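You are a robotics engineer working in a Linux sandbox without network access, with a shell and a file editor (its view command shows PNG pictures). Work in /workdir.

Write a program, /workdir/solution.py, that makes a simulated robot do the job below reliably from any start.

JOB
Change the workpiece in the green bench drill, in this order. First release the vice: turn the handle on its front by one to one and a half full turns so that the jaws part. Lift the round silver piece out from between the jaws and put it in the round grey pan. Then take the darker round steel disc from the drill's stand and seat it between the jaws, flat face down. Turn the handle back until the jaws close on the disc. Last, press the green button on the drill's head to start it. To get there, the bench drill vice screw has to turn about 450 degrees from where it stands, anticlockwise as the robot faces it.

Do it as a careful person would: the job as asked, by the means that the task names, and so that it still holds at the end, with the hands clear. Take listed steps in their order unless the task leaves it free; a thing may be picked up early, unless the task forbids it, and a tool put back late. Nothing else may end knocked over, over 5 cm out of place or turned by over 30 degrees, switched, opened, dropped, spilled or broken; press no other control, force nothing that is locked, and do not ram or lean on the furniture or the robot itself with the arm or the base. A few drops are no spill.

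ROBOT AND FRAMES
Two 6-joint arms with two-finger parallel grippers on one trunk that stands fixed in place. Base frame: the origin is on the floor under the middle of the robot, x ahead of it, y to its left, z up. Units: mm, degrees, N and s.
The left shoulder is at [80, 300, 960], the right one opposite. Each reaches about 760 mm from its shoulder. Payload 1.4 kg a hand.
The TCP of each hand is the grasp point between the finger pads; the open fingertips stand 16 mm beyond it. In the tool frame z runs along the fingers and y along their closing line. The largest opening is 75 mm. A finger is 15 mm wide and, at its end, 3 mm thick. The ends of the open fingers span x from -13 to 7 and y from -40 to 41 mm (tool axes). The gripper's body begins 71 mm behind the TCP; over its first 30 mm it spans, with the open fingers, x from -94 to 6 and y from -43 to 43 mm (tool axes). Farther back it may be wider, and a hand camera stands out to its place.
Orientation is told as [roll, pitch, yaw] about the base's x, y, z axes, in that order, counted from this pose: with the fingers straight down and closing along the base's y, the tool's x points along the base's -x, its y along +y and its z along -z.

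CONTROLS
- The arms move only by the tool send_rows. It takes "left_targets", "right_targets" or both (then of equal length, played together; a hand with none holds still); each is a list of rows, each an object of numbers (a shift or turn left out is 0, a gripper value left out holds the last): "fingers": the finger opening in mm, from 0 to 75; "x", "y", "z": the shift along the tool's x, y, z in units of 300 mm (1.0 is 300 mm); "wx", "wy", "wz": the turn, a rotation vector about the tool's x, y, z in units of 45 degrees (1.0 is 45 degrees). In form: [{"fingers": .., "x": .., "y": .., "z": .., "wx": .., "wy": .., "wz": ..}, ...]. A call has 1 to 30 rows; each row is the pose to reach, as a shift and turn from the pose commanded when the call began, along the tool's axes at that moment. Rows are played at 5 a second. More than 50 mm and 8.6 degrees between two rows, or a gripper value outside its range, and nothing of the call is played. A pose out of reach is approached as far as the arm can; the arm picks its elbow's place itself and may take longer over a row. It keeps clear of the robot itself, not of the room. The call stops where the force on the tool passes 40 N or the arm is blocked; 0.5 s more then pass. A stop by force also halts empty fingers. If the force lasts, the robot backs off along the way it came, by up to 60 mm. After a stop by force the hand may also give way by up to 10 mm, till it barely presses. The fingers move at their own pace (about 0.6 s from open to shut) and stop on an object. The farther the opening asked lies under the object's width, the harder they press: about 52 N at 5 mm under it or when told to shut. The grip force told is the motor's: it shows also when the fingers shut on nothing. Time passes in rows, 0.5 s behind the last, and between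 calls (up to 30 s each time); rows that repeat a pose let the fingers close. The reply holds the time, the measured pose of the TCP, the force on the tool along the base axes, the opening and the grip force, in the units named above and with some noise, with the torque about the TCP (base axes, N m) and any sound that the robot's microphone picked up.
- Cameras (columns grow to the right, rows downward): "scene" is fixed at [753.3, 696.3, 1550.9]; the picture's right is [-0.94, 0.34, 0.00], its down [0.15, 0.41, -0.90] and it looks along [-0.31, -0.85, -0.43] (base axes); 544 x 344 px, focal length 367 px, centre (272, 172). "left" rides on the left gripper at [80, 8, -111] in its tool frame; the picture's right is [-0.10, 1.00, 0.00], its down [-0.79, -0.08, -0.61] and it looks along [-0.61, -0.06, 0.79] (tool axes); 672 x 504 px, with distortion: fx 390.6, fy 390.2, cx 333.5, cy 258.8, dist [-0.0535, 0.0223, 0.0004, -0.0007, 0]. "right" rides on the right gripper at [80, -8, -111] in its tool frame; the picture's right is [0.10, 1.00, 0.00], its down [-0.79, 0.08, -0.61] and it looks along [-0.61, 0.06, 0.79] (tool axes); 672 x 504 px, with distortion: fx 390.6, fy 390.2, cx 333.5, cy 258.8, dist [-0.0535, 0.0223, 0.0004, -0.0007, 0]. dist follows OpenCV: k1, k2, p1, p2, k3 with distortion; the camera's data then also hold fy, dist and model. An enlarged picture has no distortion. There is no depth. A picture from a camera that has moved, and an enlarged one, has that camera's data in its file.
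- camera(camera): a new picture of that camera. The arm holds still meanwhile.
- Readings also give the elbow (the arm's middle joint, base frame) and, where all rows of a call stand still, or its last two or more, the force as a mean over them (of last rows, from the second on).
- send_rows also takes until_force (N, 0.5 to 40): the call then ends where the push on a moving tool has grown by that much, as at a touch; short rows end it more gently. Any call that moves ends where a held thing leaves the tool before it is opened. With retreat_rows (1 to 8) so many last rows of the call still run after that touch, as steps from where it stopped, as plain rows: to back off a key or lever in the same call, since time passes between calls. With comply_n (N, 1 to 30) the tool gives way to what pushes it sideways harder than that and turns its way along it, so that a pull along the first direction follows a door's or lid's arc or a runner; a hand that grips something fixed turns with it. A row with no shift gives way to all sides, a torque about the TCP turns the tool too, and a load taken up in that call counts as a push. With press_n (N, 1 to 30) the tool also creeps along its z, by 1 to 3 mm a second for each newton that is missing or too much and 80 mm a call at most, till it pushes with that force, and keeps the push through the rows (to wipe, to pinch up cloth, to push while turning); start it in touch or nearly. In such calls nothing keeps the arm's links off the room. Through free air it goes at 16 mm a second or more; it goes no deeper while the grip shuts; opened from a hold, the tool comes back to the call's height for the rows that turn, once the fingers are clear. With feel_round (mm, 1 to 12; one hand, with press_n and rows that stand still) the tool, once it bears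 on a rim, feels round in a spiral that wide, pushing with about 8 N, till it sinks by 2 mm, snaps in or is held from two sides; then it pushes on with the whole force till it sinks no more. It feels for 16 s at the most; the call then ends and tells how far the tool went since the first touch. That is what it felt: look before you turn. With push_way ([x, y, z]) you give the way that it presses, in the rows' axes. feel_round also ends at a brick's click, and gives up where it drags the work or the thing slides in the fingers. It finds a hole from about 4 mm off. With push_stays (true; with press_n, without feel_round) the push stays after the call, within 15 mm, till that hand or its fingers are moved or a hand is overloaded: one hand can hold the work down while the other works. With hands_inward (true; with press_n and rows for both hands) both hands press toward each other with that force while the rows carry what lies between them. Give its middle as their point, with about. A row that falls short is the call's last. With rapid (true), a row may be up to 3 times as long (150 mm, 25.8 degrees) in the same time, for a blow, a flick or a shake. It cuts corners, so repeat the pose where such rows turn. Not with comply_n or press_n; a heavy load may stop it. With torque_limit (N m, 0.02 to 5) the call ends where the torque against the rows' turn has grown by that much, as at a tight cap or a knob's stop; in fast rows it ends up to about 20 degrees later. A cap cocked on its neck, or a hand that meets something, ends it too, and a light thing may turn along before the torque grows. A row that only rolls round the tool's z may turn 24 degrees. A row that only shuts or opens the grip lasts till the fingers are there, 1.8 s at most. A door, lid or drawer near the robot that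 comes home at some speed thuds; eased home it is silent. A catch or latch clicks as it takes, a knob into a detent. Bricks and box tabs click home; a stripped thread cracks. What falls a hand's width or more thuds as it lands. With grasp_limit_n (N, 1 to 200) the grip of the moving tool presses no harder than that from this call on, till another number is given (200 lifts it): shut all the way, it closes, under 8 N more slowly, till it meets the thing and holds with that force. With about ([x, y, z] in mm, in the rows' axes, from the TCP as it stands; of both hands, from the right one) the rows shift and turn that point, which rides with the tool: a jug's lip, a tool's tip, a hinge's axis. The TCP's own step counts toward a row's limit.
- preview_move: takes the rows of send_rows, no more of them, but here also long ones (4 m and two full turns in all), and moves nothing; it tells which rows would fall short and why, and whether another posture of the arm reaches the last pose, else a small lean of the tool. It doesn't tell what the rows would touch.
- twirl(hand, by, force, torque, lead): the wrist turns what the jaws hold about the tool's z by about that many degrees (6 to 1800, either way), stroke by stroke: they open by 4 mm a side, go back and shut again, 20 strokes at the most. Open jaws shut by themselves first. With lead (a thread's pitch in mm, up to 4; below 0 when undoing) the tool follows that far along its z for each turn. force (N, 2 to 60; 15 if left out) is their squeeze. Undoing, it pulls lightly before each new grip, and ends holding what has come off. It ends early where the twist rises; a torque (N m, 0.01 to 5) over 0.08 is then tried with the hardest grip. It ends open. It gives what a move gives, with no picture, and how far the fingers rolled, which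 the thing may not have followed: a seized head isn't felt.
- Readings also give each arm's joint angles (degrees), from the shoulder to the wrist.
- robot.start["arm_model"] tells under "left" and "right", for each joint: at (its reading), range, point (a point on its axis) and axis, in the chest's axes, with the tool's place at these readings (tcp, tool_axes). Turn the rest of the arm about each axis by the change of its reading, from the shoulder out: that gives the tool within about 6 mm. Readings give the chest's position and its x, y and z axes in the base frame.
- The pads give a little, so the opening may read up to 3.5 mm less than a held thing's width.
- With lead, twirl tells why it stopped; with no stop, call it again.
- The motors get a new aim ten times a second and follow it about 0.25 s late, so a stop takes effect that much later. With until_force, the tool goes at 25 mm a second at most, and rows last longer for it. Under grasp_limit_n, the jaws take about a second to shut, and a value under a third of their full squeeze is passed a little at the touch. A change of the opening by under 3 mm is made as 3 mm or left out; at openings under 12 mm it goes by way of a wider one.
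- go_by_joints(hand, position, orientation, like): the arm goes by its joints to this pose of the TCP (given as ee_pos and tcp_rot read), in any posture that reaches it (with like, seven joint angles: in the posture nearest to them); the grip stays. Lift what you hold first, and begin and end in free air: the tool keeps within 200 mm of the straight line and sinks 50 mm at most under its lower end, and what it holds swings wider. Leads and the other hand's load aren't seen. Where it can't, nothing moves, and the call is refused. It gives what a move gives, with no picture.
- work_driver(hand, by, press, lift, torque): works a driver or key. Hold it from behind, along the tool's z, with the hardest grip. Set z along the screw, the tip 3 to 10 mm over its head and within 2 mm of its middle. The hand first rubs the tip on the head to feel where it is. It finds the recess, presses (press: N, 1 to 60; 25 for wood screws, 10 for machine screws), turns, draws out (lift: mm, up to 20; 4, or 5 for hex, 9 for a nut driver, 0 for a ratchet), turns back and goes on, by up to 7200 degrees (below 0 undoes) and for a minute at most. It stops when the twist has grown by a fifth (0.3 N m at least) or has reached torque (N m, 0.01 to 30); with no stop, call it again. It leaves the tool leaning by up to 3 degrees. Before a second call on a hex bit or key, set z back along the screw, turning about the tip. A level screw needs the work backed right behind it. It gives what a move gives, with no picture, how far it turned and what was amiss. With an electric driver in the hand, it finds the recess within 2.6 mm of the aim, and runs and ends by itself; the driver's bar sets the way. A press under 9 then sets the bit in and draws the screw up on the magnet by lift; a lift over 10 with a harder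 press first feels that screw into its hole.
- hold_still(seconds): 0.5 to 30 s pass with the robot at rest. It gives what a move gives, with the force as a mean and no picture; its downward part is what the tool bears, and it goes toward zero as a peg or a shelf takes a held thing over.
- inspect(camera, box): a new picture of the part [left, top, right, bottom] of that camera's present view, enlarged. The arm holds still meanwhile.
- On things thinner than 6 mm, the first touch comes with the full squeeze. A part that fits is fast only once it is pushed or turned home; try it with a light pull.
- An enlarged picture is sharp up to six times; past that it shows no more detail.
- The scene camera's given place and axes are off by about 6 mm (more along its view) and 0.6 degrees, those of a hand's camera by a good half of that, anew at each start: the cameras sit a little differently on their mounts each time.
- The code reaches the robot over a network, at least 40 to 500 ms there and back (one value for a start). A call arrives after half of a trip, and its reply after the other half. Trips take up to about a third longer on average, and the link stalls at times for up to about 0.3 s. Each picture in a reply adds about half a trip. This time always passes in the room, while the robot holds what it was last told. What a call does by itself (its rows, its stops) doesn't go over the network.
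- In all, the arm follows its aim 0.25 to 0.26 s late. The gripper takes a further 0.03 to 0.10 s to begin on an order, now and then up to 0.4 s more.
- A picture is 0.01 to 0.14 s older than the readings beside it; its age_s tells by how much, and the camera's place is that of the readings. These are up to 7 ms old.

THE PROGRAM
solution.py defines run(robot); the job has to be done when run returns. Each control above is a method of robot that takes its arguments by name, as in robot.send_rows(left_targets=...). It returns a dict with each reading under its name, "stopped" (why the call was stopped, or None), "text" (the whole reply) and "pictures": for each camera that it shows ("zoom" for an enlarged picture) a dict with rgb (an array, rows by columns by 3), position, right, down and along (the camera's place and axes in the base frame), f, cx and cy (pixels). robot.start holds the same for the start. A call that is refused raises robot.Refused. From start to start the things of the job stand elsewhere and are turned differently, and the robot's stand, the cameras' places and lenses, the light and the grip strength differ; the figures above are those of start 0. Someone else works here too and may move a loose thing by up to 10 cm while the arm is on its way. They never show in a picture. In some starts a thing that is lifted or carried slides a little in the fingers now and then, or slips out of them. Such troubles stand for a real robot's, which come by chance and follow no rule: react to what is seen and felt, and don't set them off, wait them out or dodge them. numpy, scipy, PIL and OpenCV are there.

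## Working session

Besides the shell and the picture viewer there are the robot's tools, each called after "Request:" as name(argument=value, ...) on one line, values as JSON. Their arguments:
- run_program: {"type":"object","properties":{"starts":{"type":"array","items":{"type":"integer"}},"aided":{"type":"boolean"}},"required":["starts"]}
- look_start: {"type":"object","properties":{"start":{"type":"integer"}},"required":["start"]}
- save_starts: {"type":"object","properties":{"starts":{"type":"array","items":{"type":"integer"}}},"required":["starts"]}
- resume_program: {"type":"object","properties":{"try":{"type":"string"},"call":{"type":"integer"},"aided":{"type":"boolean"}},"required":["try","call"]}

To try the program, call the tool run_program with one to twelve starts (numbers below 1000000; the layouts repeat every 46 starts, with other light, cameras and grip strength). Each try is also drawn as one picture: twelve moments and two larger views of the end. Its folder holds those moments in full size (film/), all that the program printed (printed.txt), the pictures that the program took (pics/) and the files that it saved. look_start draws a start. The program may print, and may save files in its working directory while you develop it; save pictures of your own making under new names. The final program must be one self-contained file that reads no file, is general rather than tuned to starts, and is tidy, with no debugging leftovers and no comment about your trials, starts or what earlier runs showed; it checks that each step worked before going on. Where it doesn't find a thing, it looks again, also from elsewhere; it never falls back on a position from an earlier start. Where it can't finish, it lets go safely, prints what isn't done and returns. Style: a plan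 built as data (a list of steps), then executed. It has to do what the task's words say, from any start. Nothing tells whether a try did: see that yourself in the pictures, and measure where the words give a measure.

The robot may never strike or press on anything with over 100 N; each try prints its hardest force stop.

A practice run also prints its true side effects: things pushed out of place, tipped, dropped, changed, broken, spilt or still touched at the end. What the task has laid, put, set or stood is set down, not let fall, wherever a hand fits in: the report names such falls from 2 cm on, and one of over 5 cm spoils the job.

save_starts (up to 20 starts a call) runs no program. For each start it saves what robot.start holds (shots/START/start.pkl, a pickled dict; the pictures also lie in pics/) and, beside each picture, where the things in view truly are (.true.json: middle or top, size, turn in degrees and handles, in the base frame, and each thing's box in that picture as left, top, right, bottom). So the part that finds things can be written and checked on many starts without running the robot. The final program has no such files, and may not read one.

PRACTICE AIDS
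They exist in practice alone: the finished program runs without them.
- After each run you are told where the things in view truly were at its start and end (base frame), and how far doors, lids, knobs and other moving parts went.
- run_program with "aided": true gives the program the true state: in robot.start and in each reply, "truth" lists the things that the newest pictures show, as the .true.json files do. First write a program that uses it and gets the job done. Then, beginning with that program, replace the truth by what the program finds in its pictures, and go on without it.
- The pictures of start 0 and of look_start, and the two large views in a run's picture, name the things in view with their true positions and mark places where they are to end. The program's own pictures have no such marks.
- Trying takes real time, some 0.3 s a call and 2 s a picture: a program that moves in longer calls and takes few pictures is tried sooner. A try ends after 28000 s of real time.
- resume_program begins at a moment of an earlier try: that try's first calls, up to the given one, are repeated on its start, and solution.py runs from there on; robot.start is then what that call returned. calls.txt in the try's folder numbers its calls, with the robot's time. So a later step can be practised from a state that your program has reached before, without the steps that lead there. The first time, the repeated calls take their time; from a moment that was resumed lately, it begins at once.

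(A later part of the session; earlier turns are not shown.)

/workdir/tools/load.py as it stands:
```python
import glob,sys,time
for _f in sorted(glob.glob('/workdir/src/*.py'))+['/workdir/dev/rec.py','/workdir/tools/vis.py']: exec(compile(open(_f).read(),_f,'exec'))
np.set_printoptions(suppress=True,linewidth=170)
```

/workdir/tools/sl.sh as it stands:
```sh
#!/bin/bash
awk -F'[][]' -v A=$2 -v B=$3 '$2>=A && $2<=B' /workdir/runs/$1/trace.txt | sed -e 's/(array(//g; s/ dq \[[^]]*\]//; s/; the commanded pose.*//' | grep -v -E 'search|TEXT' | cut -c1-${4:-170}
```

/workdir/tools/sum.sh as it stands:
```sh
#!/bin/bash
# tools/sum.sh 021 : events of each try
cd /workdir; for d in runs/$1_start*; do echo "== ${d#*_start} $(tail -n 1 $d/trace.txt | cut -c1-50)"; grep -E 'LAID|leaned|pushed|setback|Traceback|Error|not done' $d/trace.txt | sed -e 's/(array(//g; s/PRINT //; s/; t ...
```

Request:
run_program(starts=[129,130,132,133,134,135,136,137,99,97,100,120], aided=true)

```text
start 129: the program ran to its end; ended at 460 s after 237 calls; force stops 0; side effects: billet tipped; billet was dropped, not set down; picture: runs/023_start129/film.png
truly, at the start (base frame, mm): bench drill vice screw middle [522.0, 47.0, 908.0], turned to 450.0 degrees (shut -2700.0, open 4095.0); aluminium billet middle [727.0, -28.0, 924.0], turned -180.0 degrees; drip pan top [484.0, -66.0, 774.0], turned 168.0 degrees; steel billet middle [507.0, 158.0, 780.0], turned -109.0 degrees; bench drill vice top [726.0, -27.0, 910.0], turned -110.0 degrees; bench drill start button middle [683.0, 12.0, 1240.0], slid to -0.0 (shut 0.0, open 4.0); drip pan middle [484.0, -66.0, 790.0], turned 168.0 degrees; bench drill vice jaw middle [636.0, 5.0, 908.0], slid to 5.0 (shut -30.0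, open 46.0)
truly, at the end (base frame, mm): bench drill vice screw middle [523.0, 48.0, 905.0], turned to 713.3 degrees (shut -2700.0, open 4095.0); aluminium billet middle [466.0, -102.0, 794.0], turned 86.0 degrees; steel billet middle [728.0, -32.0, 920.0], turned -61.0 degrees; bench drill vice top [726.0, -27.0, 910.0], turned -110.0 degrees; bench drill start button middle [683.0, 12.0, 1240.0], slid to -0.0 (shut 0.0, open 4.0); drip pan middle [487.0, -72.0, 790.0], turned 166.0 degrees; bench drill vice jaw middle [638.0, 4.0, 908.0], slid to 7.9 (shut -30.0, open 46.0)
truly, parts that move: bench drill vice screw turns from -2700 (shut) to 4095 (open) degrees: 450 at the start, -3.3 to 713.3 on the way, 713.3 at the end; bench drill start button slides from 0 (shut) to 4 (open) mm: -0 at the start, -0 to 2.7 on the way, -0 at the end; bench drill vice jaw slides from -30 (shut) to 46 (open) mm: 5 at the start, -0 to 7.9 on the way, 7.9 at the end; bench drill spindle turns from 0 (shut) to 360 (open) degrees: 0 at the start, 0 to 22850.8 on the way, 22850.8 at the end; bench drill stop button slides from 0 (shut) to 4 (open) mm: -0 at the start, -0 to -0 on the way, -0 at the end; bench drill quill slides from 0 (shut) to 85 (open) mm: -0 at the start, -0 to -0 on the way, 0 at the end; bench drill feed lever turns from 0 (shut) to 140 (open) degrees: -0 at the start, -0 to -0 on the way, -0 at the end

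start 130: the program ran to its end; ended at 450 s after 241 calls; force stops 0; side effects: none; picture: runs/023_start130/film.png
truly, at the start (base frame, mm): bench drill vice screw middle [522.0, -3.0, 908.0], turned to 450.0 degrees (shut -2700.0, open 4095.0); aluminium billet middle [727.0, -78.0, 924.0], turned -180.0 degrees; drip pan top [470.0, -94.0, 774.0], turned -41.0 degrees; steel billet middle [454.0, 44.0, 780.0], turned -73.0 degrees; bench drill vice top [726.0, -77.0, 910.0], turned -110.0 degrees; bench drill start button middle [683.0, -38.0, 1240.0], slid to -0.0 (shut 0.0, open 4.0); drip pan middle [470.0, -94.0, 790.0], turned -41.0 degrees; bench drill vice jaw middle [636.0, -45.0, 908.0], slid to 5.0 (shut -30.0, open 46.0); bench drill spindle middle [729.0, -79.0, 1093.0], turned to 0.0 degrees (shut 0.0, open 360.0)
truly, at the end (base frame, mm): bench drill vice screw middle [523.0, -2.0, 905.0], turned to 712.9 degrees (shut -2700.0, open 4095.0); aluminium billet middle [480.0, -90.0, 788.0], turned -179.0 degrees; drip pan top [470.0, -94.0, 774.0], turned -41.0 degrees; steel billet middle [729.0, -80.0, 920.0], turned -72.0 degrees; bench drill vice top [726.0, -77.0, 910.0], turned -110.0 degrees; bench drill start button middle [683.0, -38.0, 1240.0], slid to -0.0 (shut 0.0, open 4.0); drip pan middle [470.0, -94.0, 790.0], turned -41.0 degrees; bench drill vice jaw middle [638.0, -46.0, 908.0], slid to 7.9 (shut -30.0, open 46.0)
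truly, parts that move: bench drill vice screw turns from -2700 (shut) to 4095 (open) degrees: 450 at the start, -2.2 to 713 on the way, 712.9 at the end; bench drill start button slides from 0 (shut) to 4 (open) mm: -0 at the start, -0 to 3 on the way, -0 at the end; bench drill vice jaw slides from -30 (shut) to 46 (open) mm: 5 at the start, -0 to 7.9 on the way, 7.9 at the end; bench drill spindle turns from 0 (shut) to 360 (open) degrees: 0 at the start, 0 to 37114 on the way, 37114 at the end; bench drill stop button slides from 0 (shut) to 4 (open) mm: -0 at the start, -0 to -0 on the way, -0 at the end; bench drill quill slides from 0 (shut) to 85 (open) mm: -0 at the start, -0 to -0 on the way, 0 at the end; bench drill feed lever turns from 0 (shut) to 140 (open) degrees: -0 at the start, -0 to -0 on the way, -0 at the end

start 132: the program ran to its end; ended at 468 s after 253 calls; force stops 0; side effects: none; picture: runs/023_start132/film.png
truly, at the start (base frame, mm): bench drill vice screw middle [572.0, -3.0, 908.0], turned to 450.0 degrees (shut -2700.0, open 4095.0); aluminium billet middle [777.0, -78.0, 924.0], turned -180.0 degrees; drip pan top [496.0, -119.0, 774.0], turned -68.0 degrees; steel billet middle [501.0, 11.0, 780.0], turned -27.0 degrees; bench drill vice top [776.0, -77.0, 910.0], turned -110.0 degrees; bench drill start button middle [733.0, -38.0, 1240.0], slid to -0.0 (shut 0.0, open 4.0); drip pan middle [496.0, -119.0, 790.0], turned -68.0 degrees; bench drill vice jaw middle [686.0, -45.0, 908.0], slid to 5.0 (shut -30.0, open 46.0)
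truly, at the end (base frame, mm): bench drill vice screw middle [573.0, -2.0, 905.0], turned to 713.1 degrees (shut -2700.0, open 4095.0); aluminium billet middle [509.0, -117.0, 788.0], turned 151.0 degrees; drip pan top [496.0, -119.0, 774.0], turned -68.0 degrees; steel billet middle [779.0, -79.0, 920.0], turned -15.0 degrees; bench drill vice top [776.0, -77.0, 910.0], turned -110.0 degrees; bench drill start button middle [733.0, -38.0, 1240.0], slid to -0.0 (shut 0.0, open 4.0); drip pan middle [496.0, -119.0, 790.0], turned -68.0 degrees; bench drill vice jaw middle [688.0, -46.0, 908.0], slid to 7.9 (shut -30.0, open 46.0)
truly, parts that move: bench drill vice screw turns from -2700 (shut) to 4095 (open) degrees: 450 at the start, -0.6 to 713.1 on the way, 713.1 at the end; bench drill start button slides from 0 (shut) to 4 (open) mm: -0 at the start, -0 to 2.9 on the way, -0 at the end; bench drill vice jaw slides from -30 (shut) to 46 (open) mm: 5 at the start, -0 to 7.9 on the way, 7.9 at the end; bench drill spindle turns from 0 (shut) to 360 (open) degrees: 0 at the start, 0 to 41045.2 on the way, 41045.2 at the end; bench drill quill slides from 0 (shut) to 85 (open) mm: -0 at the start, -0 to -0 on the way, 0 at the end; bench drill feed lever turns from 0 (shut) to 140 (open) degrees: -0 at the start, -0 to -0 on the way, -0 at the end; bench drill stop button slides from 0 (shut) to 4 (open) mm: -0 at the start, -0 to -0 on the way, -0 at the end

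start 133: the program ran to its end; ended at 432 s after 248 calls; force stops 0; side effects: none; picture: runs/023_start133/film.png
truly, at the start (base frame, mm): bench drill vice screw middle [522.0, -3.0, 908.0], turned to 450.0 degrees (shut -2700.0, open 4095.0); aluminium billet middle [727.0, -78.0, 924.0], turned -180.0 degrees; drip pan top [452.0, -66.0, 774.0], turned -120.0 degrees; steel billet middle [457.0, 106.0, 780.0], turned -59.0 degrees; bench drill vice top [726.0, -77.0, 910.0], turned -110.0 degrees; bench drill start button middle [683.0, -38.0, 1240.0], slid to -0.0 (shut 0.0, open 4.0); drip pan middle [452.0, -66.0, 790.0], turned -120.0 degrees; bench drill vice jaw middle [636.0, -45.0, 908.0], slid to 5.0 (shut -30.0, open 46.0); bench drill spindle middle [729.0, -79.0, 1093.0], turned to 0.0 degrees (shut 0.0, open 360.0)
truly, at the end (base frame, mm): bench drill vice screw middle [523.0, -2.0, 905.0], turned to 712.3 degrees (shut -2700.0, open 4095.0); aluminium billet middle [456.0, -63.0, 788.0], turned -179.0 degrees; drip pan top [452.0, -66.0, 774.0], turned -120.0 degrees; steel billet middle [729.0, -81.0, 920.0], turned -47.0 degrees; bench drill vice top [726.0, -77.0, 910.0], turned -110.0 degrees; bench drill start button middle [683.0, -38.0, 1240.0], slid to -0.0 (shut 0.0, open 4.0); drip pan middle [452.0, -66.0, 790.0], turned -120.0 degrees; bench drill vice jaw middle [638.0, -46.0, 908.0], slid to 7.9 (shut -30.0, open 46.0); bench drill spindle middle [729.0, -79.0, 1093.0], turned to 71738.9 degrees (shut 0.0, open 360.0)
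truly, parts that move: bench drill vice screw turns from -2700 (shut) to 4095 (open) degrees: 450 at the start, -6.7 to 712.4 on the way, 712.3 at the end; bench drill start button slides from 0 (shut) to 4 (open) mm: -0 at the start, -0 to 2.6 on the way, -0 at the end; bench drill vice jaw slides from -30 (shut) to 46 (open) mm: 5 at the start, -0.1 to 7.9 on the way, 7.9 at the end; bench drill spindle turns from 0 (shut) to 360 (open) degrees: 0 at the start, 0 to 71738.9 on the way, 71738.9 at the end; bench drill stop button slides from 0 (shut) to 4 (open) mm: -0 at the start, -0 to -0 on the way, -0 at the end; bench drill quill slides from 0 (shut) to 85 (open) mm: -0 at the start, -0 to -0 on the way, 0 at the end; bench drill feed lever turns from 0 (shut) to 140 (open) degrees: -0 at the start, -0 to -0 on the way, -0 at the end

start 134: the program ran to its end; ended at 483 s after 263 calls; force stops 0; side effects: none; picture: runs/023_start134/film.png
truly, at the start (base frame, mm): bench drill vice screw middle [472.0, -53.0, 908.0], turned to 450.0 degrees (shut -2700.0, open 4095.0); aluminium billet middle [677.0, -128.0, 924.0], turned -180.0 degrees; drip pan top [441.0, -150.0, 774.0], turned 173.0 degrees; steel billet middle [510.0, 41.0, 780.0], turned -30.0 degrees; bench drill vice top [676.0, -127.0, 910.0], turned -110.0 degrees; bench drill start button middle [633.0, -88.0, 1240.0], slid to -0.0 (shut 0.0, open 4.0); drip pan middle [441.0, -150.0, 790.0], turned 173.0 degrees; bench drill vice jaw middle [586.0, -95.0, 908.0], slid to 5.0 (shut -30.0, open 46.0); bench drill spindle middle [679.0, -129.0, 1093.0], turned to 0.0 degrees (shut 0.0, open 360.0); bench drill quill middle [679.0, -129.0, 1175.0], slid to -0.0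 (shut 0.0, open 85.0)
truly, at the end (base frame, mm): bench drill vice screw middle [473.0, -52.0, 905.0], turned to 713.0 degrees (shut -2700.0, open 4095.0); aluminium billet middle [447.0, -146.0, 788.0], turned -149.0 degrees; drip pan top [441.0, -150.0, 774.0], turned 173.0 degrees; steel billet middle [679.0, -130.0, 920.0], turned 13.0 degrees; bench drill vice top [676.0, -127.0, 910.0], turned -110.0 degrees; bench drill start button middle [633.0, -88.0, 1240.0], slid to -0.0 (shut 0.0, open 4.0); drip pan middle [441.0, -150.0, 790.0], turned 173.0 degrees; bench drill vice jaw middle [588.0, -96.0, 908.0], slid to 7.9 (shut -30.0, open 46.0); bench drill spindle middle [679.0, -129.0, 1093.0], turned to 100349.4 degrees (shut 0.0, open 360.0); bench drill quill middle [679.0, -129.0, 1175.0], slid to 0.0 (shut 0.0, open 85.0)
truly, parts that move: bench drill vice screw turns from -2700 (shut) to 4095 (open) degrees: 450 at the start, 8.2 to 713 on the way, 713 at the end; bench drill start button slides from 0 (shut) to 4 (open) mm: -0 at the start, -0 to 2.5 on the way, -0 at the end; bench drill vice jaw slides from -30 (shut) to 46 (open) mm: 5 at the start, 0.1 to 7.9 on the way, 7.9 at the end; bench drill spindle turns from 0 (shut) to 360 (open) degrees: 0 at the start, 0 to 100349 on the way, 100349 at the end; bench drill quill slides from 0 (shut) to 85 (open) mm: -0 at the start, -0 to -0 on the way, 0 at the end; bench drill stop button slides from 0 (shut) to 4 (open) mm: -0 at the start, -0 to -0 on the way, -0 at the end; bench drill feed lever turns from 0 (shut) to 140 (open) degrees: -0 at the start, -0 to -0 on the way, -0 at the end

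start 135: the program ran to its end; ended at 515 s after 249 calls; force stops 0; side effects: none; picture: runs/023_start135/film.png
truly, at the start (base frame, mm): bench drill vice screw middle [522.0, -3.0, 908.0], turned to 450.0 degrees (shut -2700.0, open 4095.0); aluminium billet middle [727.0, -78.0, 924.0], turned -180.0 degrees; drip pan top [526.0, -103.0, 774.0], turned -96.0 degrees; steel billet middle [441.0, 16.0, 780.0], turned -122.0 degrees; bench drill vice top [726.0, -77.0, 910.0], turned -110.0 degrees; bench drill start button middle [683.0, -38.0, 1240.0], slid to -0.0 (shut 0.0, open 4.0); drip pan middle [526.0, -103.0, 790.0], turned -96.0 degrees; bench drill vice jaw middle [636.0, -45.0, 908.0], slid to 5.0 (shut -30.0, open 46.0); bench drill spindle middle [729.0, -79.0, 1093.0], turned to 0.0 degrees (shut 0.0, open 360.0)
truly, at the end (base frame, mm): bench drill vice screw middle [523.0, -2.0, 905.0], turned to 710.8 degrees (shut -2700.0, open 4095.0); aluminium billet middle [530.0, -101.0, 788.0], turned -121.0 degrees; drip pan top [526.0, -103.0, 774.0], turned -96.0 degrees; steel billet middle [729.0, -78.0, 920.0], turned -122.0 degrees; bench drill vice top [726.0, -77.0, 910.0], turned -110.0 degrees; bench drill start button middle [683.0, -38.0, 1240.0], slid to -0.0 (shut 0.0, open 4.0); drip pan middle [526.0, -103.0, 790.0], turned -96.0 degrees; bench drill vice jaw middle [638.0, -46.0, 908.0], slid to 7.9 (shut -30.0, open 46.0)
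truly, parts that move: bench drill vice screw turns from -2700 (shut) to 4095 (open) degrees: 450 at the start, 4.4 to 710.8 on the way, 710.8 at the end; bench drill start button slides from 0 (shut) to 4 (open) mm: -0 at the start, -0 to 3.2 on the way, -0 at the end; bench drill vice jaw slides from -30 (shut) to 46 (open) mm: 5 at the start, 0 to 7.9 on the way, 7.9 at the end; bench drill spindle turns from 0 (shut) to 360 (open) degrees: 0 at the start, 0 to 73166.9 on the way, 73166.9 at the end; bench drill stop button slides from 0 (shut) to 4 (open) mm: -0 at the start, -0 to -0 on the way, -0 at the end; bench drill quill slides from 0 (shut) to 85 (open) mm: -0 at the start, -0 to -0 on the way, 0 at the end; bench drill feed lever turns from 0 (shut) to 140 (open) degrees: -0 at the start, -0 to -0 on the way, -0 at the end

start 136: the program ran to its end; ended at 447 s after 249 calls; force stops 0; side effects: none; picture: runs/023_start136/film.png
truly, at the start (base frame, mm): bench drill vice screw middle [522.0, -3.0, 908.0], turned to 450.0 degrees (shut -2700.0, open 4095.0); aluminium billet middle [727.0, -78.0, 924.0], turned -180.0 degrees; drip pan top [481.0, -69.0, 774.0], turned 98.0 degrees; steel billet middle [425.0, 59.0, 780.0], turned -29.0 degrees; bench drill vice top [726.0, -77.0, 910.0], turned -110.0 degrees; bench drill start button middle [683.0, -38.0, 1240.0], slid to -0.0 (shut 0.0, open 4.0); drip pan middle [481.0, -69.0, 790.0], turned 98.0 degrees; bench drill vice jaw middle [636.0, -45.0, 908.0], slid to 5.0 (shut -30.0, open 46.0); bench drill spindle middle [729.0, -79.0, 1093.0], turned to 0.0 degrees (shut 0.0, open 360.0)
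truly, at the end (base frame, mm): bench drill vice screw middle [523.0, -2.0, 905.0], turned to 713.3 degrees (shut -2700.0, open 4095.0); aluminium billet middle [488.0, -67.0, 788.0], turned -150.0 degrees; drip pan top [481.0, -69.0, 774.0], turned 98.0 degrees; steel billet middle [729.0, -79.0, 920.0], turned -27.0 degrees; bench drill vice top [726.0, -77.0, 910.0], turned -110.0 degrees; bench drill start button middle [683.0, -38.0, 1240.0], slid to -0.0 (shut 0.0, open 4.0); drip pan middle [481.0, -69.0, 790.0], turned 98.0 degrees; bench drill vice jaw middle [638.0, -46.0, 908.0], slid to 7.9 (shut -30.0, open 46.0); bench drill spindle middle [729.0, -79.0, 1093.0], turned to 82759.7 degrees (shut 0.0, open 360.0)
truly, parts that move: bench drill vice screw turns from -2700 (shut) to 4095 (open) degrees: 450 at the start, -3.8 to 713.3 on the way, 713.3 at the end; bench drill start button slides from 0 (shut) to 4 (open) mm: -0 at the start, -0 to 3.1 on the way, -0 at the end; bench drill vice jaw slides from -30 (shut) to 46 (open) mm: 5 at the start, 0 to 7.9 on the way, 7.9 at the end; bench drill spindle turns from 0 (shut) to 360 (open) degrees: 0 at the start, 0 to 82759.7 on the way, 82759.7 at the end; bench drill stop button slides from 0 (shut) to 4 (open) mm: -0 at the start, -0 to -0 on the way, -0 at the end; bench drill feed lever turns from 0 (shut) to 140 (open) degrees: -0 at the start, -0 to -0 on the way, -0 at the end; bench drill quill slides from 0 (shut) to 85 (open) mm: -0 at the start, -0 to -0 on the way, 0 at the end

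start 137: the program ran to its end; ended at 487 s after 256 calls; force stops 0; side effects: none; picture: runs/023_start137/film.png
truly, at the start (base frame, mm): bench drill vice screw middle [572.0, -3.0, 908.0], turned to 450.0 degrees (shut -2700.0, open 4095.0); aluminium billet middle [777.0, -78.0, 924.0], turned -180.0 degrees; drip pan top [514.0, -121.0, 774.0], turned 7.0 degrees; steel billet middle [451.0, 33.0, 780.0], turned -81.0 degrees; bench drill vice top [776.0, -77.0, 910.0], turned -110.0 degrees; bench drill start button middle [733.0, -38.0, 1240.0], slid to -0.0 (shut 0.0, open 4.0); drip pan middle [514.0, -121.0, 790.0], turned 7.0 degrees; bench drill vice jaw middle [686.0, -45.0, 908.0], slid to 5.0 (shut -30.0, open 46.0)
truly, at the end (base frame, mm): bench drill vice screw middle [573.0, -2.0, 905.0], turned to 712.3 degrees (shut -2700.0, open 4095.0); aluminium billet middle [523.0, -117.0, 788.0], turned -180.0 degrees; drip pan top [514.0, -121.0, 774.0], turned 7.0 degrees; steel billet middle [780.0, -77.0, 920.0], turned -33.0 degrees; bench drill vice top [776.0, -77.0, 910.0], turned -110.0 degrees; bench drill start button middle [733.0, -38.0, 1240.0], slid to -0.0 (shut 0.0, open 4.0); drip pan middle [514.0, -121.0, 790.0], turned 7.0 degrees; bench drill vice jaw middle [688.0, -46.0, 908.0], slid to 7.9 (shut -30.0, open 46.0)
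truly, parts that move: bench drill vice screw turns from -2700 (shut) to 4095 (open) degrees: 450 at the start, -1.3 to 712.3 on the way, 712.3 at the end; bench drill start button slides from 0 (shut) to 4 (open) mm: -0 at the start, -0 to 3.1 on the way, -0 at the end; bench drill vice jaw slides from -30 (shut) to 46 (open) mm: 5 at the start, 0 to 7.9 on the way, 7.9 at the end; bench drill spindle turns from 0 (shut) to 360 (open) degrees: 0 at the start, 0 to 26798.8 on the way, 26798.8 at the end; bench drill stop button slides from 0 (shut) to 4 (open) mm: -0 at the start, -0 to -0 on the way, -0 at the end; bench drill feed lever turns from 0 (shut) to 140 (open) degrees: -0 at the start, -0 to -0 on the way, -0 at the end; bench drill quill slides from 0 (shut) to 85 (open) mm: -0 at the start, -0 to -0 on the way, 0 at the end

start 99: the program ran to its end; ended at 373 s after 177 calls; force stops 0; side effects: billet was dropped, not set down; picture: runs/023_start99/film.png
truly, at the start (base frame, mm): bench drill vice screw middle [572.0, -53.0, 908.0], turned to 450.0 degrees (shut -2700.0, open 4095.0); aluminium billet middle [777.0, -128.0, 924.0], turned -180.0 degrees; drip pan top [505.0, -117.0, 774.0], turned 165.0 degrees; steel billet middle [635.0, 76.0, 780.0], turned 59.0 degrees; bench drill vice top [776.0, -127.0, 910.0], turned -110.0 degrees; bench drill start button middle [733.0, -88.0, 1240.0], slid to -0.0 (shut 0.0, open 4.0); drip pan middle [505.0, -117.0, 790.0], turned 165.0 degrees; bench drill vice jaw middle [686.0, -95.0, 908.0], slid to 5.0 (shut -30.0, open 46.0)
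truly, at the end (base frame, mm): bench drill vice screw middle [573.0, -52.0, 905.0], turned to 0.1 degrees (shut -2700.0, open 4095.0); aluminium billet middle [513.0, -113.0, 788.0], turned -177.0 degrees; drip pan top [506.0, -117.0, 774.0], turned 165.0 degrees; steel billet middle [635.0, 76.0, 780.0], turned 59.0 degrees; bench drill vice top [776.0, -127.0, 910.0], turned -110.0 degrees; bench drill start button middle [733.0, -88.0, 1240.0], slid to -0.0 (shut 0.0, open 4.0); drip pan middle [506.0, -117.0, 790.0], turned 165.0 degrees; bench drill vice jaw middle [681.0, -93.0, 908.0], slid to 0.0 (shut -30.0, open 46.0)
truly, parts that move: bench drill vice screw turns from -2700 (shut) to 4095 (open) degrees: 450 at the start, 0.1 to 451.3 on the way, 0.1 at the end; bench drill start button slides from 0 (shut) to 4 (open) mm: -0 at the start, -0 to -0 on the way, -0 at the end; bench drill vice jaw slides from -30 (shut) to 46 (open) mm: 5 at the start, 0 to 5 on the way, 0 at the end; bench drill spindle turns from 0 (shut) to 360 (open) degrees: 0 at the start, 0 to 0 on the way, 0 at the end; bench drill quill slides from 0 (shut) to 85 (open) mm: -0 at the start, -0 to -0 on the way, -0 at the end; bench drill feed lever turns from 0 (shut) to 140 (open) degrees: -0 at the start, -0 to -0 on the way, -0 at the end; bench drill stop button slides from 0 (shut) to 4 (open) mm: -0 at the start, -0 to -0 on the way, -0 at the end

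start 97: the program ran to its end; ended at 547 s after 298 calls; force stops 0; side effects: none; picture: runs/023_start97/film.png
truly, at the start (base frame, mm): bench drill vice screw middle [472.0, 47.0, 908.0], turned to 450.0 degrees (shut -2700.0, open 4095.0); aluminium billet middle [677.0, -28.0, 924.0], turned -180.0 degrees; drip pan top [472.0, -69.0, 774.0], turned -39.0 degrees; steel billet middle [463.0, 70.0, 780.0], turned 135.0 degrees; bench drill vice top [676.0, -27.0, 910.0], turned -110.0 degrees; bench drill start button middle [633.0, 12.0, 1240.0], slid to -0.0 (shut 0.0, open 4.0); drip pan middle [472.0, -69.0, 790.0], turned -39.0 degrees; bench drill vice jaw middle [586.0, 5.0, 908.0], slid to 5.0 (shut -30.0, open 46.0); bench drill spindle middle [679.0, -29.0, 1093.0], turned to 0.0 degrees (shut 0.0, open 360.0)
truly, at the end (base frame, mm): bench drill vice screw middle [473.0, 48.0, 905.0], turned to 713.0 degrees (shut -2700.0, open 4095.0); aluminium billet middle [478.0, -66.0, 788.0], turned -165.0 degrees; drip pan top [472.0, -69.0, 774.0], turned -39.0 degrees; steel billet middle [679.0, -29.0, 920.0], turned 95.0 degrees; bench drill vice top [676.0, -27.0, 910.0], turned -110.0 degrees; bench drill start button middle [633.0, 12.0, 1240.0], slid to -0.0 (shut 0.0, open 4.0); drip pan middle [472.0, -69.0, 790.0], turned -39.0 degrees; bench drill vice jaw middle [588.0, 4.0, 908.0], slid to 7.9 (shut -30.0, open 46.0); bench drill spindle middle [679.0, -29.0, 1093.0], turned to 71940.5 degrees (shut 0.0, open 360.0)
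truly, parts that move: bench drill vice screw turns from -2700 (shut) to 4095 (open) degrees: 450 at the start, -2.6 to 713 on the way, 713 at the end; bench drill start button slides from 0 (shut) to 4 (open) mm: -0 at the start, -0 to 2.7 on the way, -0 at the end; bench drill vice jaw slides from -30 (shut) to 46 (open) mm: 5 at the start, -0 to 7.9 on the way, 7.9 at the end; bench drill spindle turns from 0 (shut) to 360 (open) degrees: 0 at the start, 0 to 71940.5 on the way, 71940.5 at the end; bench drill stop button slides from 0 (shut) to 4 (open) mm: -0 at the start, -0 to -0 on the way, -0 at the end; bench drill quill slides from 0 (shut) to 85 (open) mm: -0 at the start, -0 to -0 on the way, 0 at the end; bench drill feed lever turns from 0 (shut) to 140 (open) degrees: -0 at the start, -0 to -0 on the way, -0 at the end

start 100: the program ran to its end; ended at 504 s after 281 calls; force stops 0; side effects: none; picture: runs/023_start100/film.png
truly, at the start (base frame, mm): bench drill vice screw middle [513.0, -57.0, 908.0], turned to 450.0 degrees (shut -2700.0, open 4095.0); aluminium billet middle [711.0, 35.0, 924.0], turned -135.0 degrees; steel billet middle [499.0, -13.0, 780.0], turned 111.0 degrees; bench drill vice top [709.0, 34.0, 910.0], turned -65.0 degrees; bench drill start button middle [651.0, 32.0, 1240.0], slid to -0.0 (shut 0.0, open 4.0); drip pan middle [551.0, -142.0, 790.0], turned 49.0 degrees; bench drill vice jaw middle [623.0, -6.0, 908.0], slid to 5.0 (shut -30.0, open 46.0)
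truly, at the end (base frame, mm): bench drill vice screw middle [512.0, -56.0, 905.0], turned to 713.7 degrees (shut -2700.0, open 4095.0); aluminium billet middle [552.0, -151.0, 788.0], turned -75.0 degrees; drip pan top [551.0, -142.0, 774.0], turned 49.0 degrees; steel billet middle [713.0, 34.0, 920.0], turned 134.0 degrees; bench drill vice top [709.0, 34.0, 910.0], turned -65.0 degrees; bench drill start button middle [651.0, 32.0, 1240.0], slid to -0.0 (shut 0.0, open 4.0); drip pan middle [551.0, -142.0, 790.0], turned 49.0 degrees; bench drill vice jaw middle [625.0, -5.0, 908.0], slid to 7.9 (shut -30.0, open 46.0)
truly, parts that move: bench drill vice screw turns from -2700 (shut) to 4095 (open) degrees: 450 at the start, -3.4 to 713.8 on the way, 713.7 at the end; bench drill start button slides from 0 (shut) to 4 (open) mm: -0 at the start, -0 to 2.8 on the way, -0 at the end; bench drill vice jaw slides from -30 (shut) to 46 (open) mm: 5 at the start, -0 to 7.9 on the way, 7.9 at the end; bench drill spindle turns from 0 (shut) to 360 (open) degrees: 0 at the start, 0 to 41851.6 on the way, 41851.6 at the end; bench drill quill slides from 0 (shut) to 85 (open) mm: -0 at the start, -0 to -0 on the way, 0 at the end; bench drill stop button slides from 0 (shut) to 4 (open) mm: -0 at the start, -0 to -0 on the way, -0 at the end; bench drill feed lever turns from 0 (shut) to 140 (open) degrees: -0 at the start, -0 to -0 on the way, -0 at the end

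start 120: the program ran to its end; ended at 478 s after 255 calls; force stops 0; side effects: none; picture: runs/023_start120/film.png
truly, at the start (base frame, mm): bench drill vice screw middle [522.0, -53.0, 908.0], turned to 450.0 degrees (shut -2700.0, open 4095.0); aluminium billet middle [727.0, -128.0, 924.0], turned -180.0 degrees; drip pan top [422.0, -114.0, 774.0], turned -1.0 degrees; steel billet middle [546.0, 9.0, 780.0], turned 57.0 degrees; bench drill vice top [726.0, -127.0, 910.0], turned -110.0 degrees; bench drill start button middle [683.0, -88.0, 1240.0], slid to -0.0 (shut 0.0, open 4.0); drip pan middle [422.0, -114.0, 790.0], turned -1.0 degrees; bench drill vice jaw middle [636.0, -95.0, 908.0], slid to 5.0 (shut -30.0, open 46.0); bench drill spindle middle [729.0, -129.0, 1093.0], turned to 0.0 degrees (shut 0.0, open 360.0)
truly, at the end (base frame, mm): bench drill vice screw middle [523.0, -52.0, 905.0], turned to 713.2 degrees (shut -2700.0, open 4095.0); aluminium billet middle [430.0, -111.0, 788.0], turned -179.0 degrees; drip pan top [422.0, -114.0, 774.0], turned -1.0 degrees; steel billet middle [729.0, -129.0, 920.0], turned 118.0 degrees; bench drill vice top [726.0, -127.0, 910.0], turned -110.0 degrees; bench drill start button middle [683.0, -88.0, 1240.0], slid to -0.0 (shut 0.0, open 4.0); drip pan middle [422.0, -114.0, 790.0], turned -1.0 degrees; bench drill vice jaw middle [638.0, -96.0, 908.0], slid to 7.9 (shut -30.0, open 46.0); bench drill spindle middle [729.0, -129.0, 1093.0], turned to 75636.5 degrees (shut 0.0, open 360.0)
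truly, parts that move: bench drill vice screw turns from -2700 (shut) to 4095 (open) degrees: 450 at the start, -4.1 to 713.2 on the way, 713.2 at the end; bench drill start button slides from 0 (shut) to 4 (open) mm: -0 at the start, -0 to 2.9 on the way, -0 at the end; bench drill vice jaw slides from -30 (shut) to 46 (open) mm: 5 at the start, -0 to 7.9 on the way, 7.9 at the end; bench drill spindle turns from 0 (shut) to 360 (open) degrees: 0 at the start, 0 to 75636.5 on the way, 75636.5 at the end; bench drill stop button slides from 0 (shut) to 4 (open) mm: -0 at the start, -0 to -0 on the way, -0 at the end; bench drill quill slides from 0 (shut) to 85 (open) mm: -0 at the start, -0 to -0 on the way, 0 at the end; bench drill feed lever turns from 0 (shut) to 140 (open) degrees: -0 at the start, -0 to -0 on the way, -0 at the end
```

```bash
cd /workdir; tools/sum.sh 023; tools/sl.sh 023_start129 84 108 200
```

```text
== 100 [281] real time 1074.34 cpu 117.49
[117] pushed steel disc to [-164.9   97.5  770. ] true [-165.9,   89.7,  770. ]), 0)
[158] setback: something is in the way of the left hand
== 120 [255] real time 1030.98 cpu 93.38
[111] pushed steel disc to [-198.3  101.5  770. ] true [-307.6,   63.9,  770. ]), 0)
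== 129 [237] real time 958.66 cpu 73.01
[94] setback: the right arm was stopped:  the held thing left the tool
== 130 [241] real time 915.95 cpu 65.17
== 132 [253] real time 950.14 cpu 54.37
== 133 [248] real time 904.36 cpu 69.63
== 134 [263] real time 1007.49 cpu 71.18
== 135 [249] real time 1040.61 cpu 63.17
== 136 [249] real time 936.94 cpu 61.15
== 137 [256] real time 978.26 cpu 59.19
== 97 [298] real time 1204.28 cpu 152.5
[126] pushed steel disc to [-298.3  -16.6  770. ] true [-291.5,  -15.3,  770. ]), 0)
[137] setback: the left arm was stopped:  the held thing left the tool
== 99 [177] real time 810.21 cpu 134.86
[96] setback: the right arm was stopped:  the held thing left the tool
[136] setback: the steel disc is no longer where it was
[141] setback: the steel disc is no longer where it was
[148] setback: the steel disc is no longer where it was
[153] setback: the steel disc is no longer where it was
[160] setback: the steel disc is no longer where it was
[171] setback: the steel disc is no longer where it was
[176] setback: the steel disc is no longer where it was
[177] not done: seat the steel disc between the jaws; close the jaws on the disc; start the drill; draw the hands back
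[84]   follow 3 miss [0.5 1.7 3.1] F [-8.6 -9.5 -4. ]
[85] look#15 right sup 0.45 583 nudge [-2.7  0.1 -0.6  0.  -0.1  0. ] tool [-152.3  -20.7 1028.2]
[86]   follow 1 miss [-2.  -0.  -0.2] F [3.1 2.9 2.4]
[86] settle [-2.2  1.1  0.5]
[87]   follow 8 miss [ 0.3 -1.4 -1. ] F [-7.  -7.9 -2.7]
[88] look#16 right sup 0.36 657 nudge [ 0.5  1.4 -0.6  0.1  0.   0.1] tool [-125.5   -1.6  960.2]
[88] settle [ 1.4 -0.9 -2. ]
[89]   follow 1 miss [-1.6  0.2 -5.7] F [ 9.4 11.9  1.3]
[90]   follow 1 miss [ 1.1 -0.6 -0.8] F [-2.6 -2.4 -2.2]
[90] settle [ 0.8 -0.6 -2. ]
[91] fingers 0.0 -> 39.2 tool [-127.7   -0.9  949.6] F [ 1.9  0.8 -0.2]
[92]   follow 5 miss [-1.8  0.7  7.4] F [-5.8 -6.4 -3.1] 39.2 [-122.5,    2.6,  954. ]), 0) believed [-123.8    4.9  953. ]
[93]   follow 1 miss [ 0.8 -0.   1.1] F [-2.1 -1.5  0.3] 39.2 [-121.5,    2.9,  950. ]), 0) believed [-121.6    4.2  948.5]
[93] settle [0.3 0.  2.9]
[93] choose right [-217.3 -119.9  774. ] tuple
[94] PRINT setback: the right arm was stopped: stopped in row 7 (right hand): the held thing left the tool
[96] fingers 58.0 -> 57.6 tool [-202.   -92.8  972.6] F [-0.3 -1.  -1.1]
[97]   follow 7 miss [-1.9 -2.1 -5.7] F [2.9 4.7 0.1]
[97] choose right [ 34.8   7.7 108.4  32.8  98.3  15.8]
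[98]   follow 4 miss [-2.2 -5.  -4.7] F [ 1.5 -1.4  1.2]
[99] look#17 right sup 0.36 300 nudge [ 1.4 -1.3  1.2 -0.1  0.3 -0.3] tool [-301.1 -183.5  932.3]
[99] located pan [-212.1 -123.7  770. ] None true [-212.6, -123.9,  770. ]), 0)
[100]   follow 7 miss [-1.  -4.3 -1. ] F [-5.9 -2.  -0.4]
[101] evidence 1 0.61 [-221.4 -155.1  774. ] 15.16
[101] evidence 1 0.56 [-217.9 -167.7  774. ] 15.89
[101] evidence 1 -0.04 [-386.1   19.3  770. ] None
[101] evidence 1 -0.03 [-11.4  40.4 910. ] None
[101] choose right [27.5 28.6 83.8 50.9 88.  -9.8]
[102]   follow 7 miss [-2.8 -0.1 -2.2] F [-1.9 -3.4 -1.1]
[103] look#18 right sup 0.36 149 nudge [ 1.   0.4  0.6 -0.1  0.2  0.1] tool [-248.8 -180.2  907.4]
[103] evidence 2 0.86 [-221.4 -155.1  774. ] 15.16
[103] evidence 2 0.82 [-217.9 -167.7  774. ] 15.89
[103] evidence 2 -0.19 [-386.1   19.3  770. ] None
[103] evidence 2 -0.03 [-11.4  40.4 910. ] None
[103] evidence 2 0.86 [-221.4 -155.1  774. ] 15.25
[103] evidence 2 -0.04 [-192.9 -128.7  774. ] None
[103] located silver piece [-221.4 -155.1  774. ] 15.25 true [-222.1, -159.3,  767. ]), 90)
[103] PRINT done: put the silver piece in the pan
[103] choose left [16.4 29.8 78.1 61.1 87.7 -3.6]
[104]   follow 7 miss [-1.6 -3.3  1.4] F [ 1.3  0.3 -0.5]
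[105]   follow 5 miss [0.9 0.2 0.8] F [-6.7 -0.5 -1.7]
[106] look#19 left sup 0.3 130 nudge [-1.1  1.   0.4 -0.4 -0.3  0.1] tool [-335.9   97.9  933. ]
[106] located steel disc [-274.5   99.7  770. ] None true [-272.5,   99.1,  770. ]), 0)
[106] choose left ndarray tuple
[107] fingers 58.0 -> 57.6 tool [-334.8   97.8  933.6] F [-4.2 -0.1 -0.6]
[108]   follow 12 miss [-2.6 -1.5 -1.8] F [-5.7 -6.2  0.2]
```

```bash
cd /workdir && tools/sl.sh 023_start99 92 142 200 | grep -v evidence; grep -E '^\[(136|141|148|153|160)\] search' runs/023_start99/trace.txt | cut -c1-170
```

```text
[92]   follow 1 miss [-0.3 -0.1 -3. ] F [ 5.1  3.  -0.6]
[93]   follow 1 miss [-0.4 -0.2  2.4] F [ 4.4  2.9 -0.9]
[93] settle [-0.5 -0.3  1. ]
[94] fingers 0.0 -> 39.1 tool [-124.9   -2.   949.5] F [ 6.8  4.9 -0.4]
[95]   follow 4 miss [-1.5 -0.5  4.7] F [-1.3 -1.9 -1.4] 39.1 [-121.2,    2. ,  948. ]), 0) believed [-120.9    2.8  947.5]
[95] settle [-1.5 -0.6  4.7]
[95] choose right [-261.6  -83.8  774. ] tuple
[96] PRINT setback: the right arm was stopped: stopped in row 9 (right hand): the held thing left the tool
[98] fingers 58.0 -> 58.1 tool [-243.5  -88.   978.1] F [-0.1  0.3  0.7]
[99]   follow 7 miss [-3.1 -1.1 -5.5] F [3.  3.7 1. ]
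[99] choose right [ 23.9   8.1 109.6  34.1  90.5   6.3]
[100]   follow 4 miss [-3.1 -3.2 -7.8] F [-3.1 -4.  -1. ]
[101] look#17 right sup 0.4 204 nudge [-0.6 -0.2  1.4  0.  -0.2 -0.1] tool [-353.1 -146.2  925.6]
[101] located pan [-260.5  -83.5  770. ] None true [-260.6,  -82.8,  770. ]), 0)
[102]   follow 6 miss [-2.8 -3.6 -0.6] F [0.6 1.  0.4]
[103] choose right [ 18.3  23.2  75.2  69.4  83.5 -18.2]
[104]   follow 7 miss [-0.4 -0.7 -0.1] F [ 4.3  2.  -0. ]
[105] look#18 right sup 0.42 300 nudge [ 0.5 -0.7  0.2 -0.2  0.2  0.2] tool [-318.4 -164.5  985.8]
[105] located silver piece [-253.8  -73.1  774. ] None true [-252.6,  -72.5,  774. ]), 0)
[105] choose right ndarray tuple
[106]   follow 6 miss [-0.5 -2.3 -1. ] F [-2.1  0.1  1.8]
[107] look#19 right sup 0.39 258 nudge [-0.4 -0.9 -2.   0.  -0.2  0.2] tool [-268.6 -122.8  850.4]
[107] settle [-1.6 -0.7 -0.8]
[108]   follow 5 miss [-3.7 -0.7 -1.6] F [-6.2 -5.7  0.9]
[109] look#20 right sup 0.32 172 nudge [ 0.6 -0.   0.9 -0.3  0.3 -0.1] tool [-257.3  -78.7  840.5]
[110]   follow 1 miss [3.8 1.1 1.4] F [-3.9 -2.9  1. ]
[111]   follow 1 miss [-0.2  0.3 -0.1] F [3.1 0.6 1.3]
[111] settle [0.9 0.6 0.1]
[112]   follow 5 miss [-3.  -1.5 -0.2] F [0.1 1.  1.7]
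[113]   follow 1 miss [ 1.  -0.5 -1.1] F [ 0.9 -0.6  0.6]
[113] settle [ 0.3 -0.9 -1. ]
[114] fingers 0.0 -> 39.1 tool [-254.6  -77.6  794. ] F [-3.9 -1.9  1.6]
[115]   follow 14 miss [0.5 2.2 0.1] F [-0.3  0.4 -3.1] 39.1 [-253.3,  -70.6,  826. ]), 0) believed [-252.9  -69.1  827.4]
[115] settle [0.5 2.1 0.1]
[115] choose right [-260.5  -83.5  774. ] tuple
[116]   follow 1 miss [-0.1 -0.3  1.4] F [ 0.2 -0.4 -3.4] 39.1 [-254.3,  -71. ,  835. ]), 0) believed [-253.1  -69.5  836.3]
[117]   follow 4 miss [ 0.5 -2.3  1. ] F [ 1.1  1.4 -1.5] 39.1 [-274.2, -130.3,  835. ]), 0) believed [-272.5 -131.2  835.8]
[118]   follow 1 miss [ 0.1 -2.   2. ] F [ 0.7 -0.2  2.3] 39.1 [-274.2, -130.3,  831. ]), 1) believed [-272.7 -130.8  831.9]
[119] look#21 right sup 0.41 279 nudge [-0.7 -0.8 -1.3  0.1 -0.2  0.1] tool [-275.2 -134.6  852.3]
[119] in hand 0.37 56 [-0.4  0.4 -0.8  0.1  0.3 -0.1]
[120]   follow 1 miss [-0.3  0.4 -0.3] F [-3.3 -2.3 -1.6] 39.1 [-271.7, -128.4,  828. ]), 0) believed [-272.  -125.8  830.7]
[120] settle [-1.4 -0.8  1.1]
[121]   follow 5 miss [-2.3 -1.  -1.7] F [-6.5 -6.  -0.6] 39.1 [-259.3,  -83.4,  818. ]), 0) believed [-260.8  -80.3  819.3]
[122] look#22 right sup 0.35 199 nudge [ 1.   0.9  1.2 -0.1  0.2 -0.1] tool [-260.5  -86.8  837.8]
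[122] in hand 0.31 65 [ 0.7 -0.1 -0.3  0.  -1.2 -0. ]
[123]   follow 10 miss [-2.6 -0.9 -2.9] F [-0.7 -1.4  0.6] 39.1 [-261.3,  -80.9,  777. ]), 1) believed [-261.2  -80.3  778.1]
[124]   follow 1 miss [-0.7  0.3 -1.1] F [-2.2 -1.9 -1.8] 39.1 [-259.7,  -79.3,  778. ]), 1) believed [-259.7  -79.1  779.3]
[124] settle [-1.2  0.1 -1.7]
[125]   follow 3 miss [1.9 0.1 3.6] F [-0.2 -0.4  0.8] 39.1 [-257.8,  -78.6,  774. ]), 1) believed [-257.6  -79.   774.6]
[126]   follow 2 miss [3.9 2.  8.1] F [-4.1 -2.2  5.2] 39.1 [-255.4,  -76.7,  774. ]), 1) believed [-255.4  -76.9  774.1]
[127] fingers 58.0 -> 58.1 tool [-257.2  -82.7  790.9] F [0.7 0.1 2.7]
[128]   follow 11 miss [2.6 0.5 3.4] F [ 6.5  3.  -2. ]
[128] choose right [ 15.5  11.2 107.6  35.1  76.5 -18.7]
[129]   follow 4 miss [ 1.5 -0.2  6.3] F [ 0.9  0.  -1.4]
[130] look#23 right sup 0.41 382 nudge [-1.2 -0.1  0.9 -0.  -0.2  0. ] tool [-319.5 -163.8  931.9]
[130] located silver piece [-256.3  -78.1  774. ] None true [-255.4,  -76.7,  774. ]), 0)
[130] PRINT done: put the silver piece in the pan
[130] choose left [21.4 37.1 73.2 38.1 87.7  0.7]
[131]   follow 8 miss [1.2 0.6 3.1] F [-3.3 -0.5 -0.9]
[132]   follow 8 miss [ 3.5 -0.4  4.2] F [3.4 0.2 1.8]
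[133] look#24 left sup 0.33 229 nudge [-2.3 -0.4  2.5 -0.3 -0.4  0. ] tool [-302.9  139.2  915.5]
[133] located steel disc [-207.5  145.4  770. ] None true [-205.4,  142.7,  770. ]), 0)
[133] choose left ndarray tuple
[134] fingers 58.0 -> 57.8 tool [-302.6  139.1  915.6] F [-0.9 -0.3  0.3]
[135]   follow 6 miss [-1.6 -1.7  0.4] F [-5.3 -2.2  0.6]
[136] look#25 left sup 0.37 218 nudge [ 1.5 -1.3 -1.9 -0.   0.2 -0.2] tool [-253.4  167.4  848.3]
[136] PRINT setback: the steel disc is no longer where it was
[137] choose left [ 14.9  39.3  69.8  41.6  74.5 -22.6]
[138]   follow 3 miss [1.5 1.  2.2] F [-6.2  0.1 -2.4]
[139] look#26 left sup 0.35 232 nudge [-1.2 -0.2  0.9 -0.1 -0.3 -0.2] tool [-301.8  178.6  912.9]
[139] located steel disc [-205.5  144.8  770. ] None true [-205.4,  142.7,  770. ]), 0)
[139] choose left ndarray tuple
[140]   follow 6 miss [-2.5 -0.2  2. ] F [ 0.3 -1.8  1. ]
[141] look#27 left sup 0.42 262 nudge [ 0.8  0.4 -1.3  0.2  0.2 -0. ] tool [-277.   212.   856.7]
[141] PRINT setback: the steel disc is no longer where it was
[142] choose left [ 10.1  51.2  48.2  58.5  64.1 -46.2]
[136] search steel disc [(0.03, [-205.2, 144.1, 770.0], None), (0.03, [-205.4, 144.0, 770.0], None)] true (array([-205.4,  142.7,  770. ]), 0)
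[141] search steel disc [(0.04, [-205.5, 144.4, 770.0], None), (0.04, [-205.2, 144.3, 770.0], None)] true (array([-205.4,  142.7,  770. ]), 0)
[148] search steel disc [(0.03, [-203.6, 143.7, 770.0], None), (0.02, [-204.2, 143.5, 770.0], None)] true (array([-205.4,  142.7,  770. ]), 0)
[153] search steel disc [(0.06, [-205.2, 143.8, 770.0], None), (0.05, [-204.8, 143.2, 770.0], None)] true (array([-205.4,  142.7,  770. ]), 0)
[160] search steel disc [(0.05, [-205.2, 143.6, 770.0], None), (0.05, [-204.6, 143.8, 770.0], None)] true (array([-205.4,  142.7,  770. ]), 0)
```

```bash
cd /workdir && python tools/looks.py 023_start99 24 25 26 27 -n; cat runs/023_start99/printed.txt; ls runs/023_start99; grep -n 'TEXT' runs/023_start99/trace.txt | cut -c1-400 | head
```

```text
calls.txt
film
film.png
log.pkl
looks.pkl
moves.pkl
pics
printed.txt
solution.py
trace.txt
140:[96]    TEXT ['heard: thud', 'stopped in row 9 (right hand): the held thing left the tool; the commanded pose is now the measured one'] stopped in row 9 (right hand): the held thing left the tool; the commanded pose is now the measured one
```

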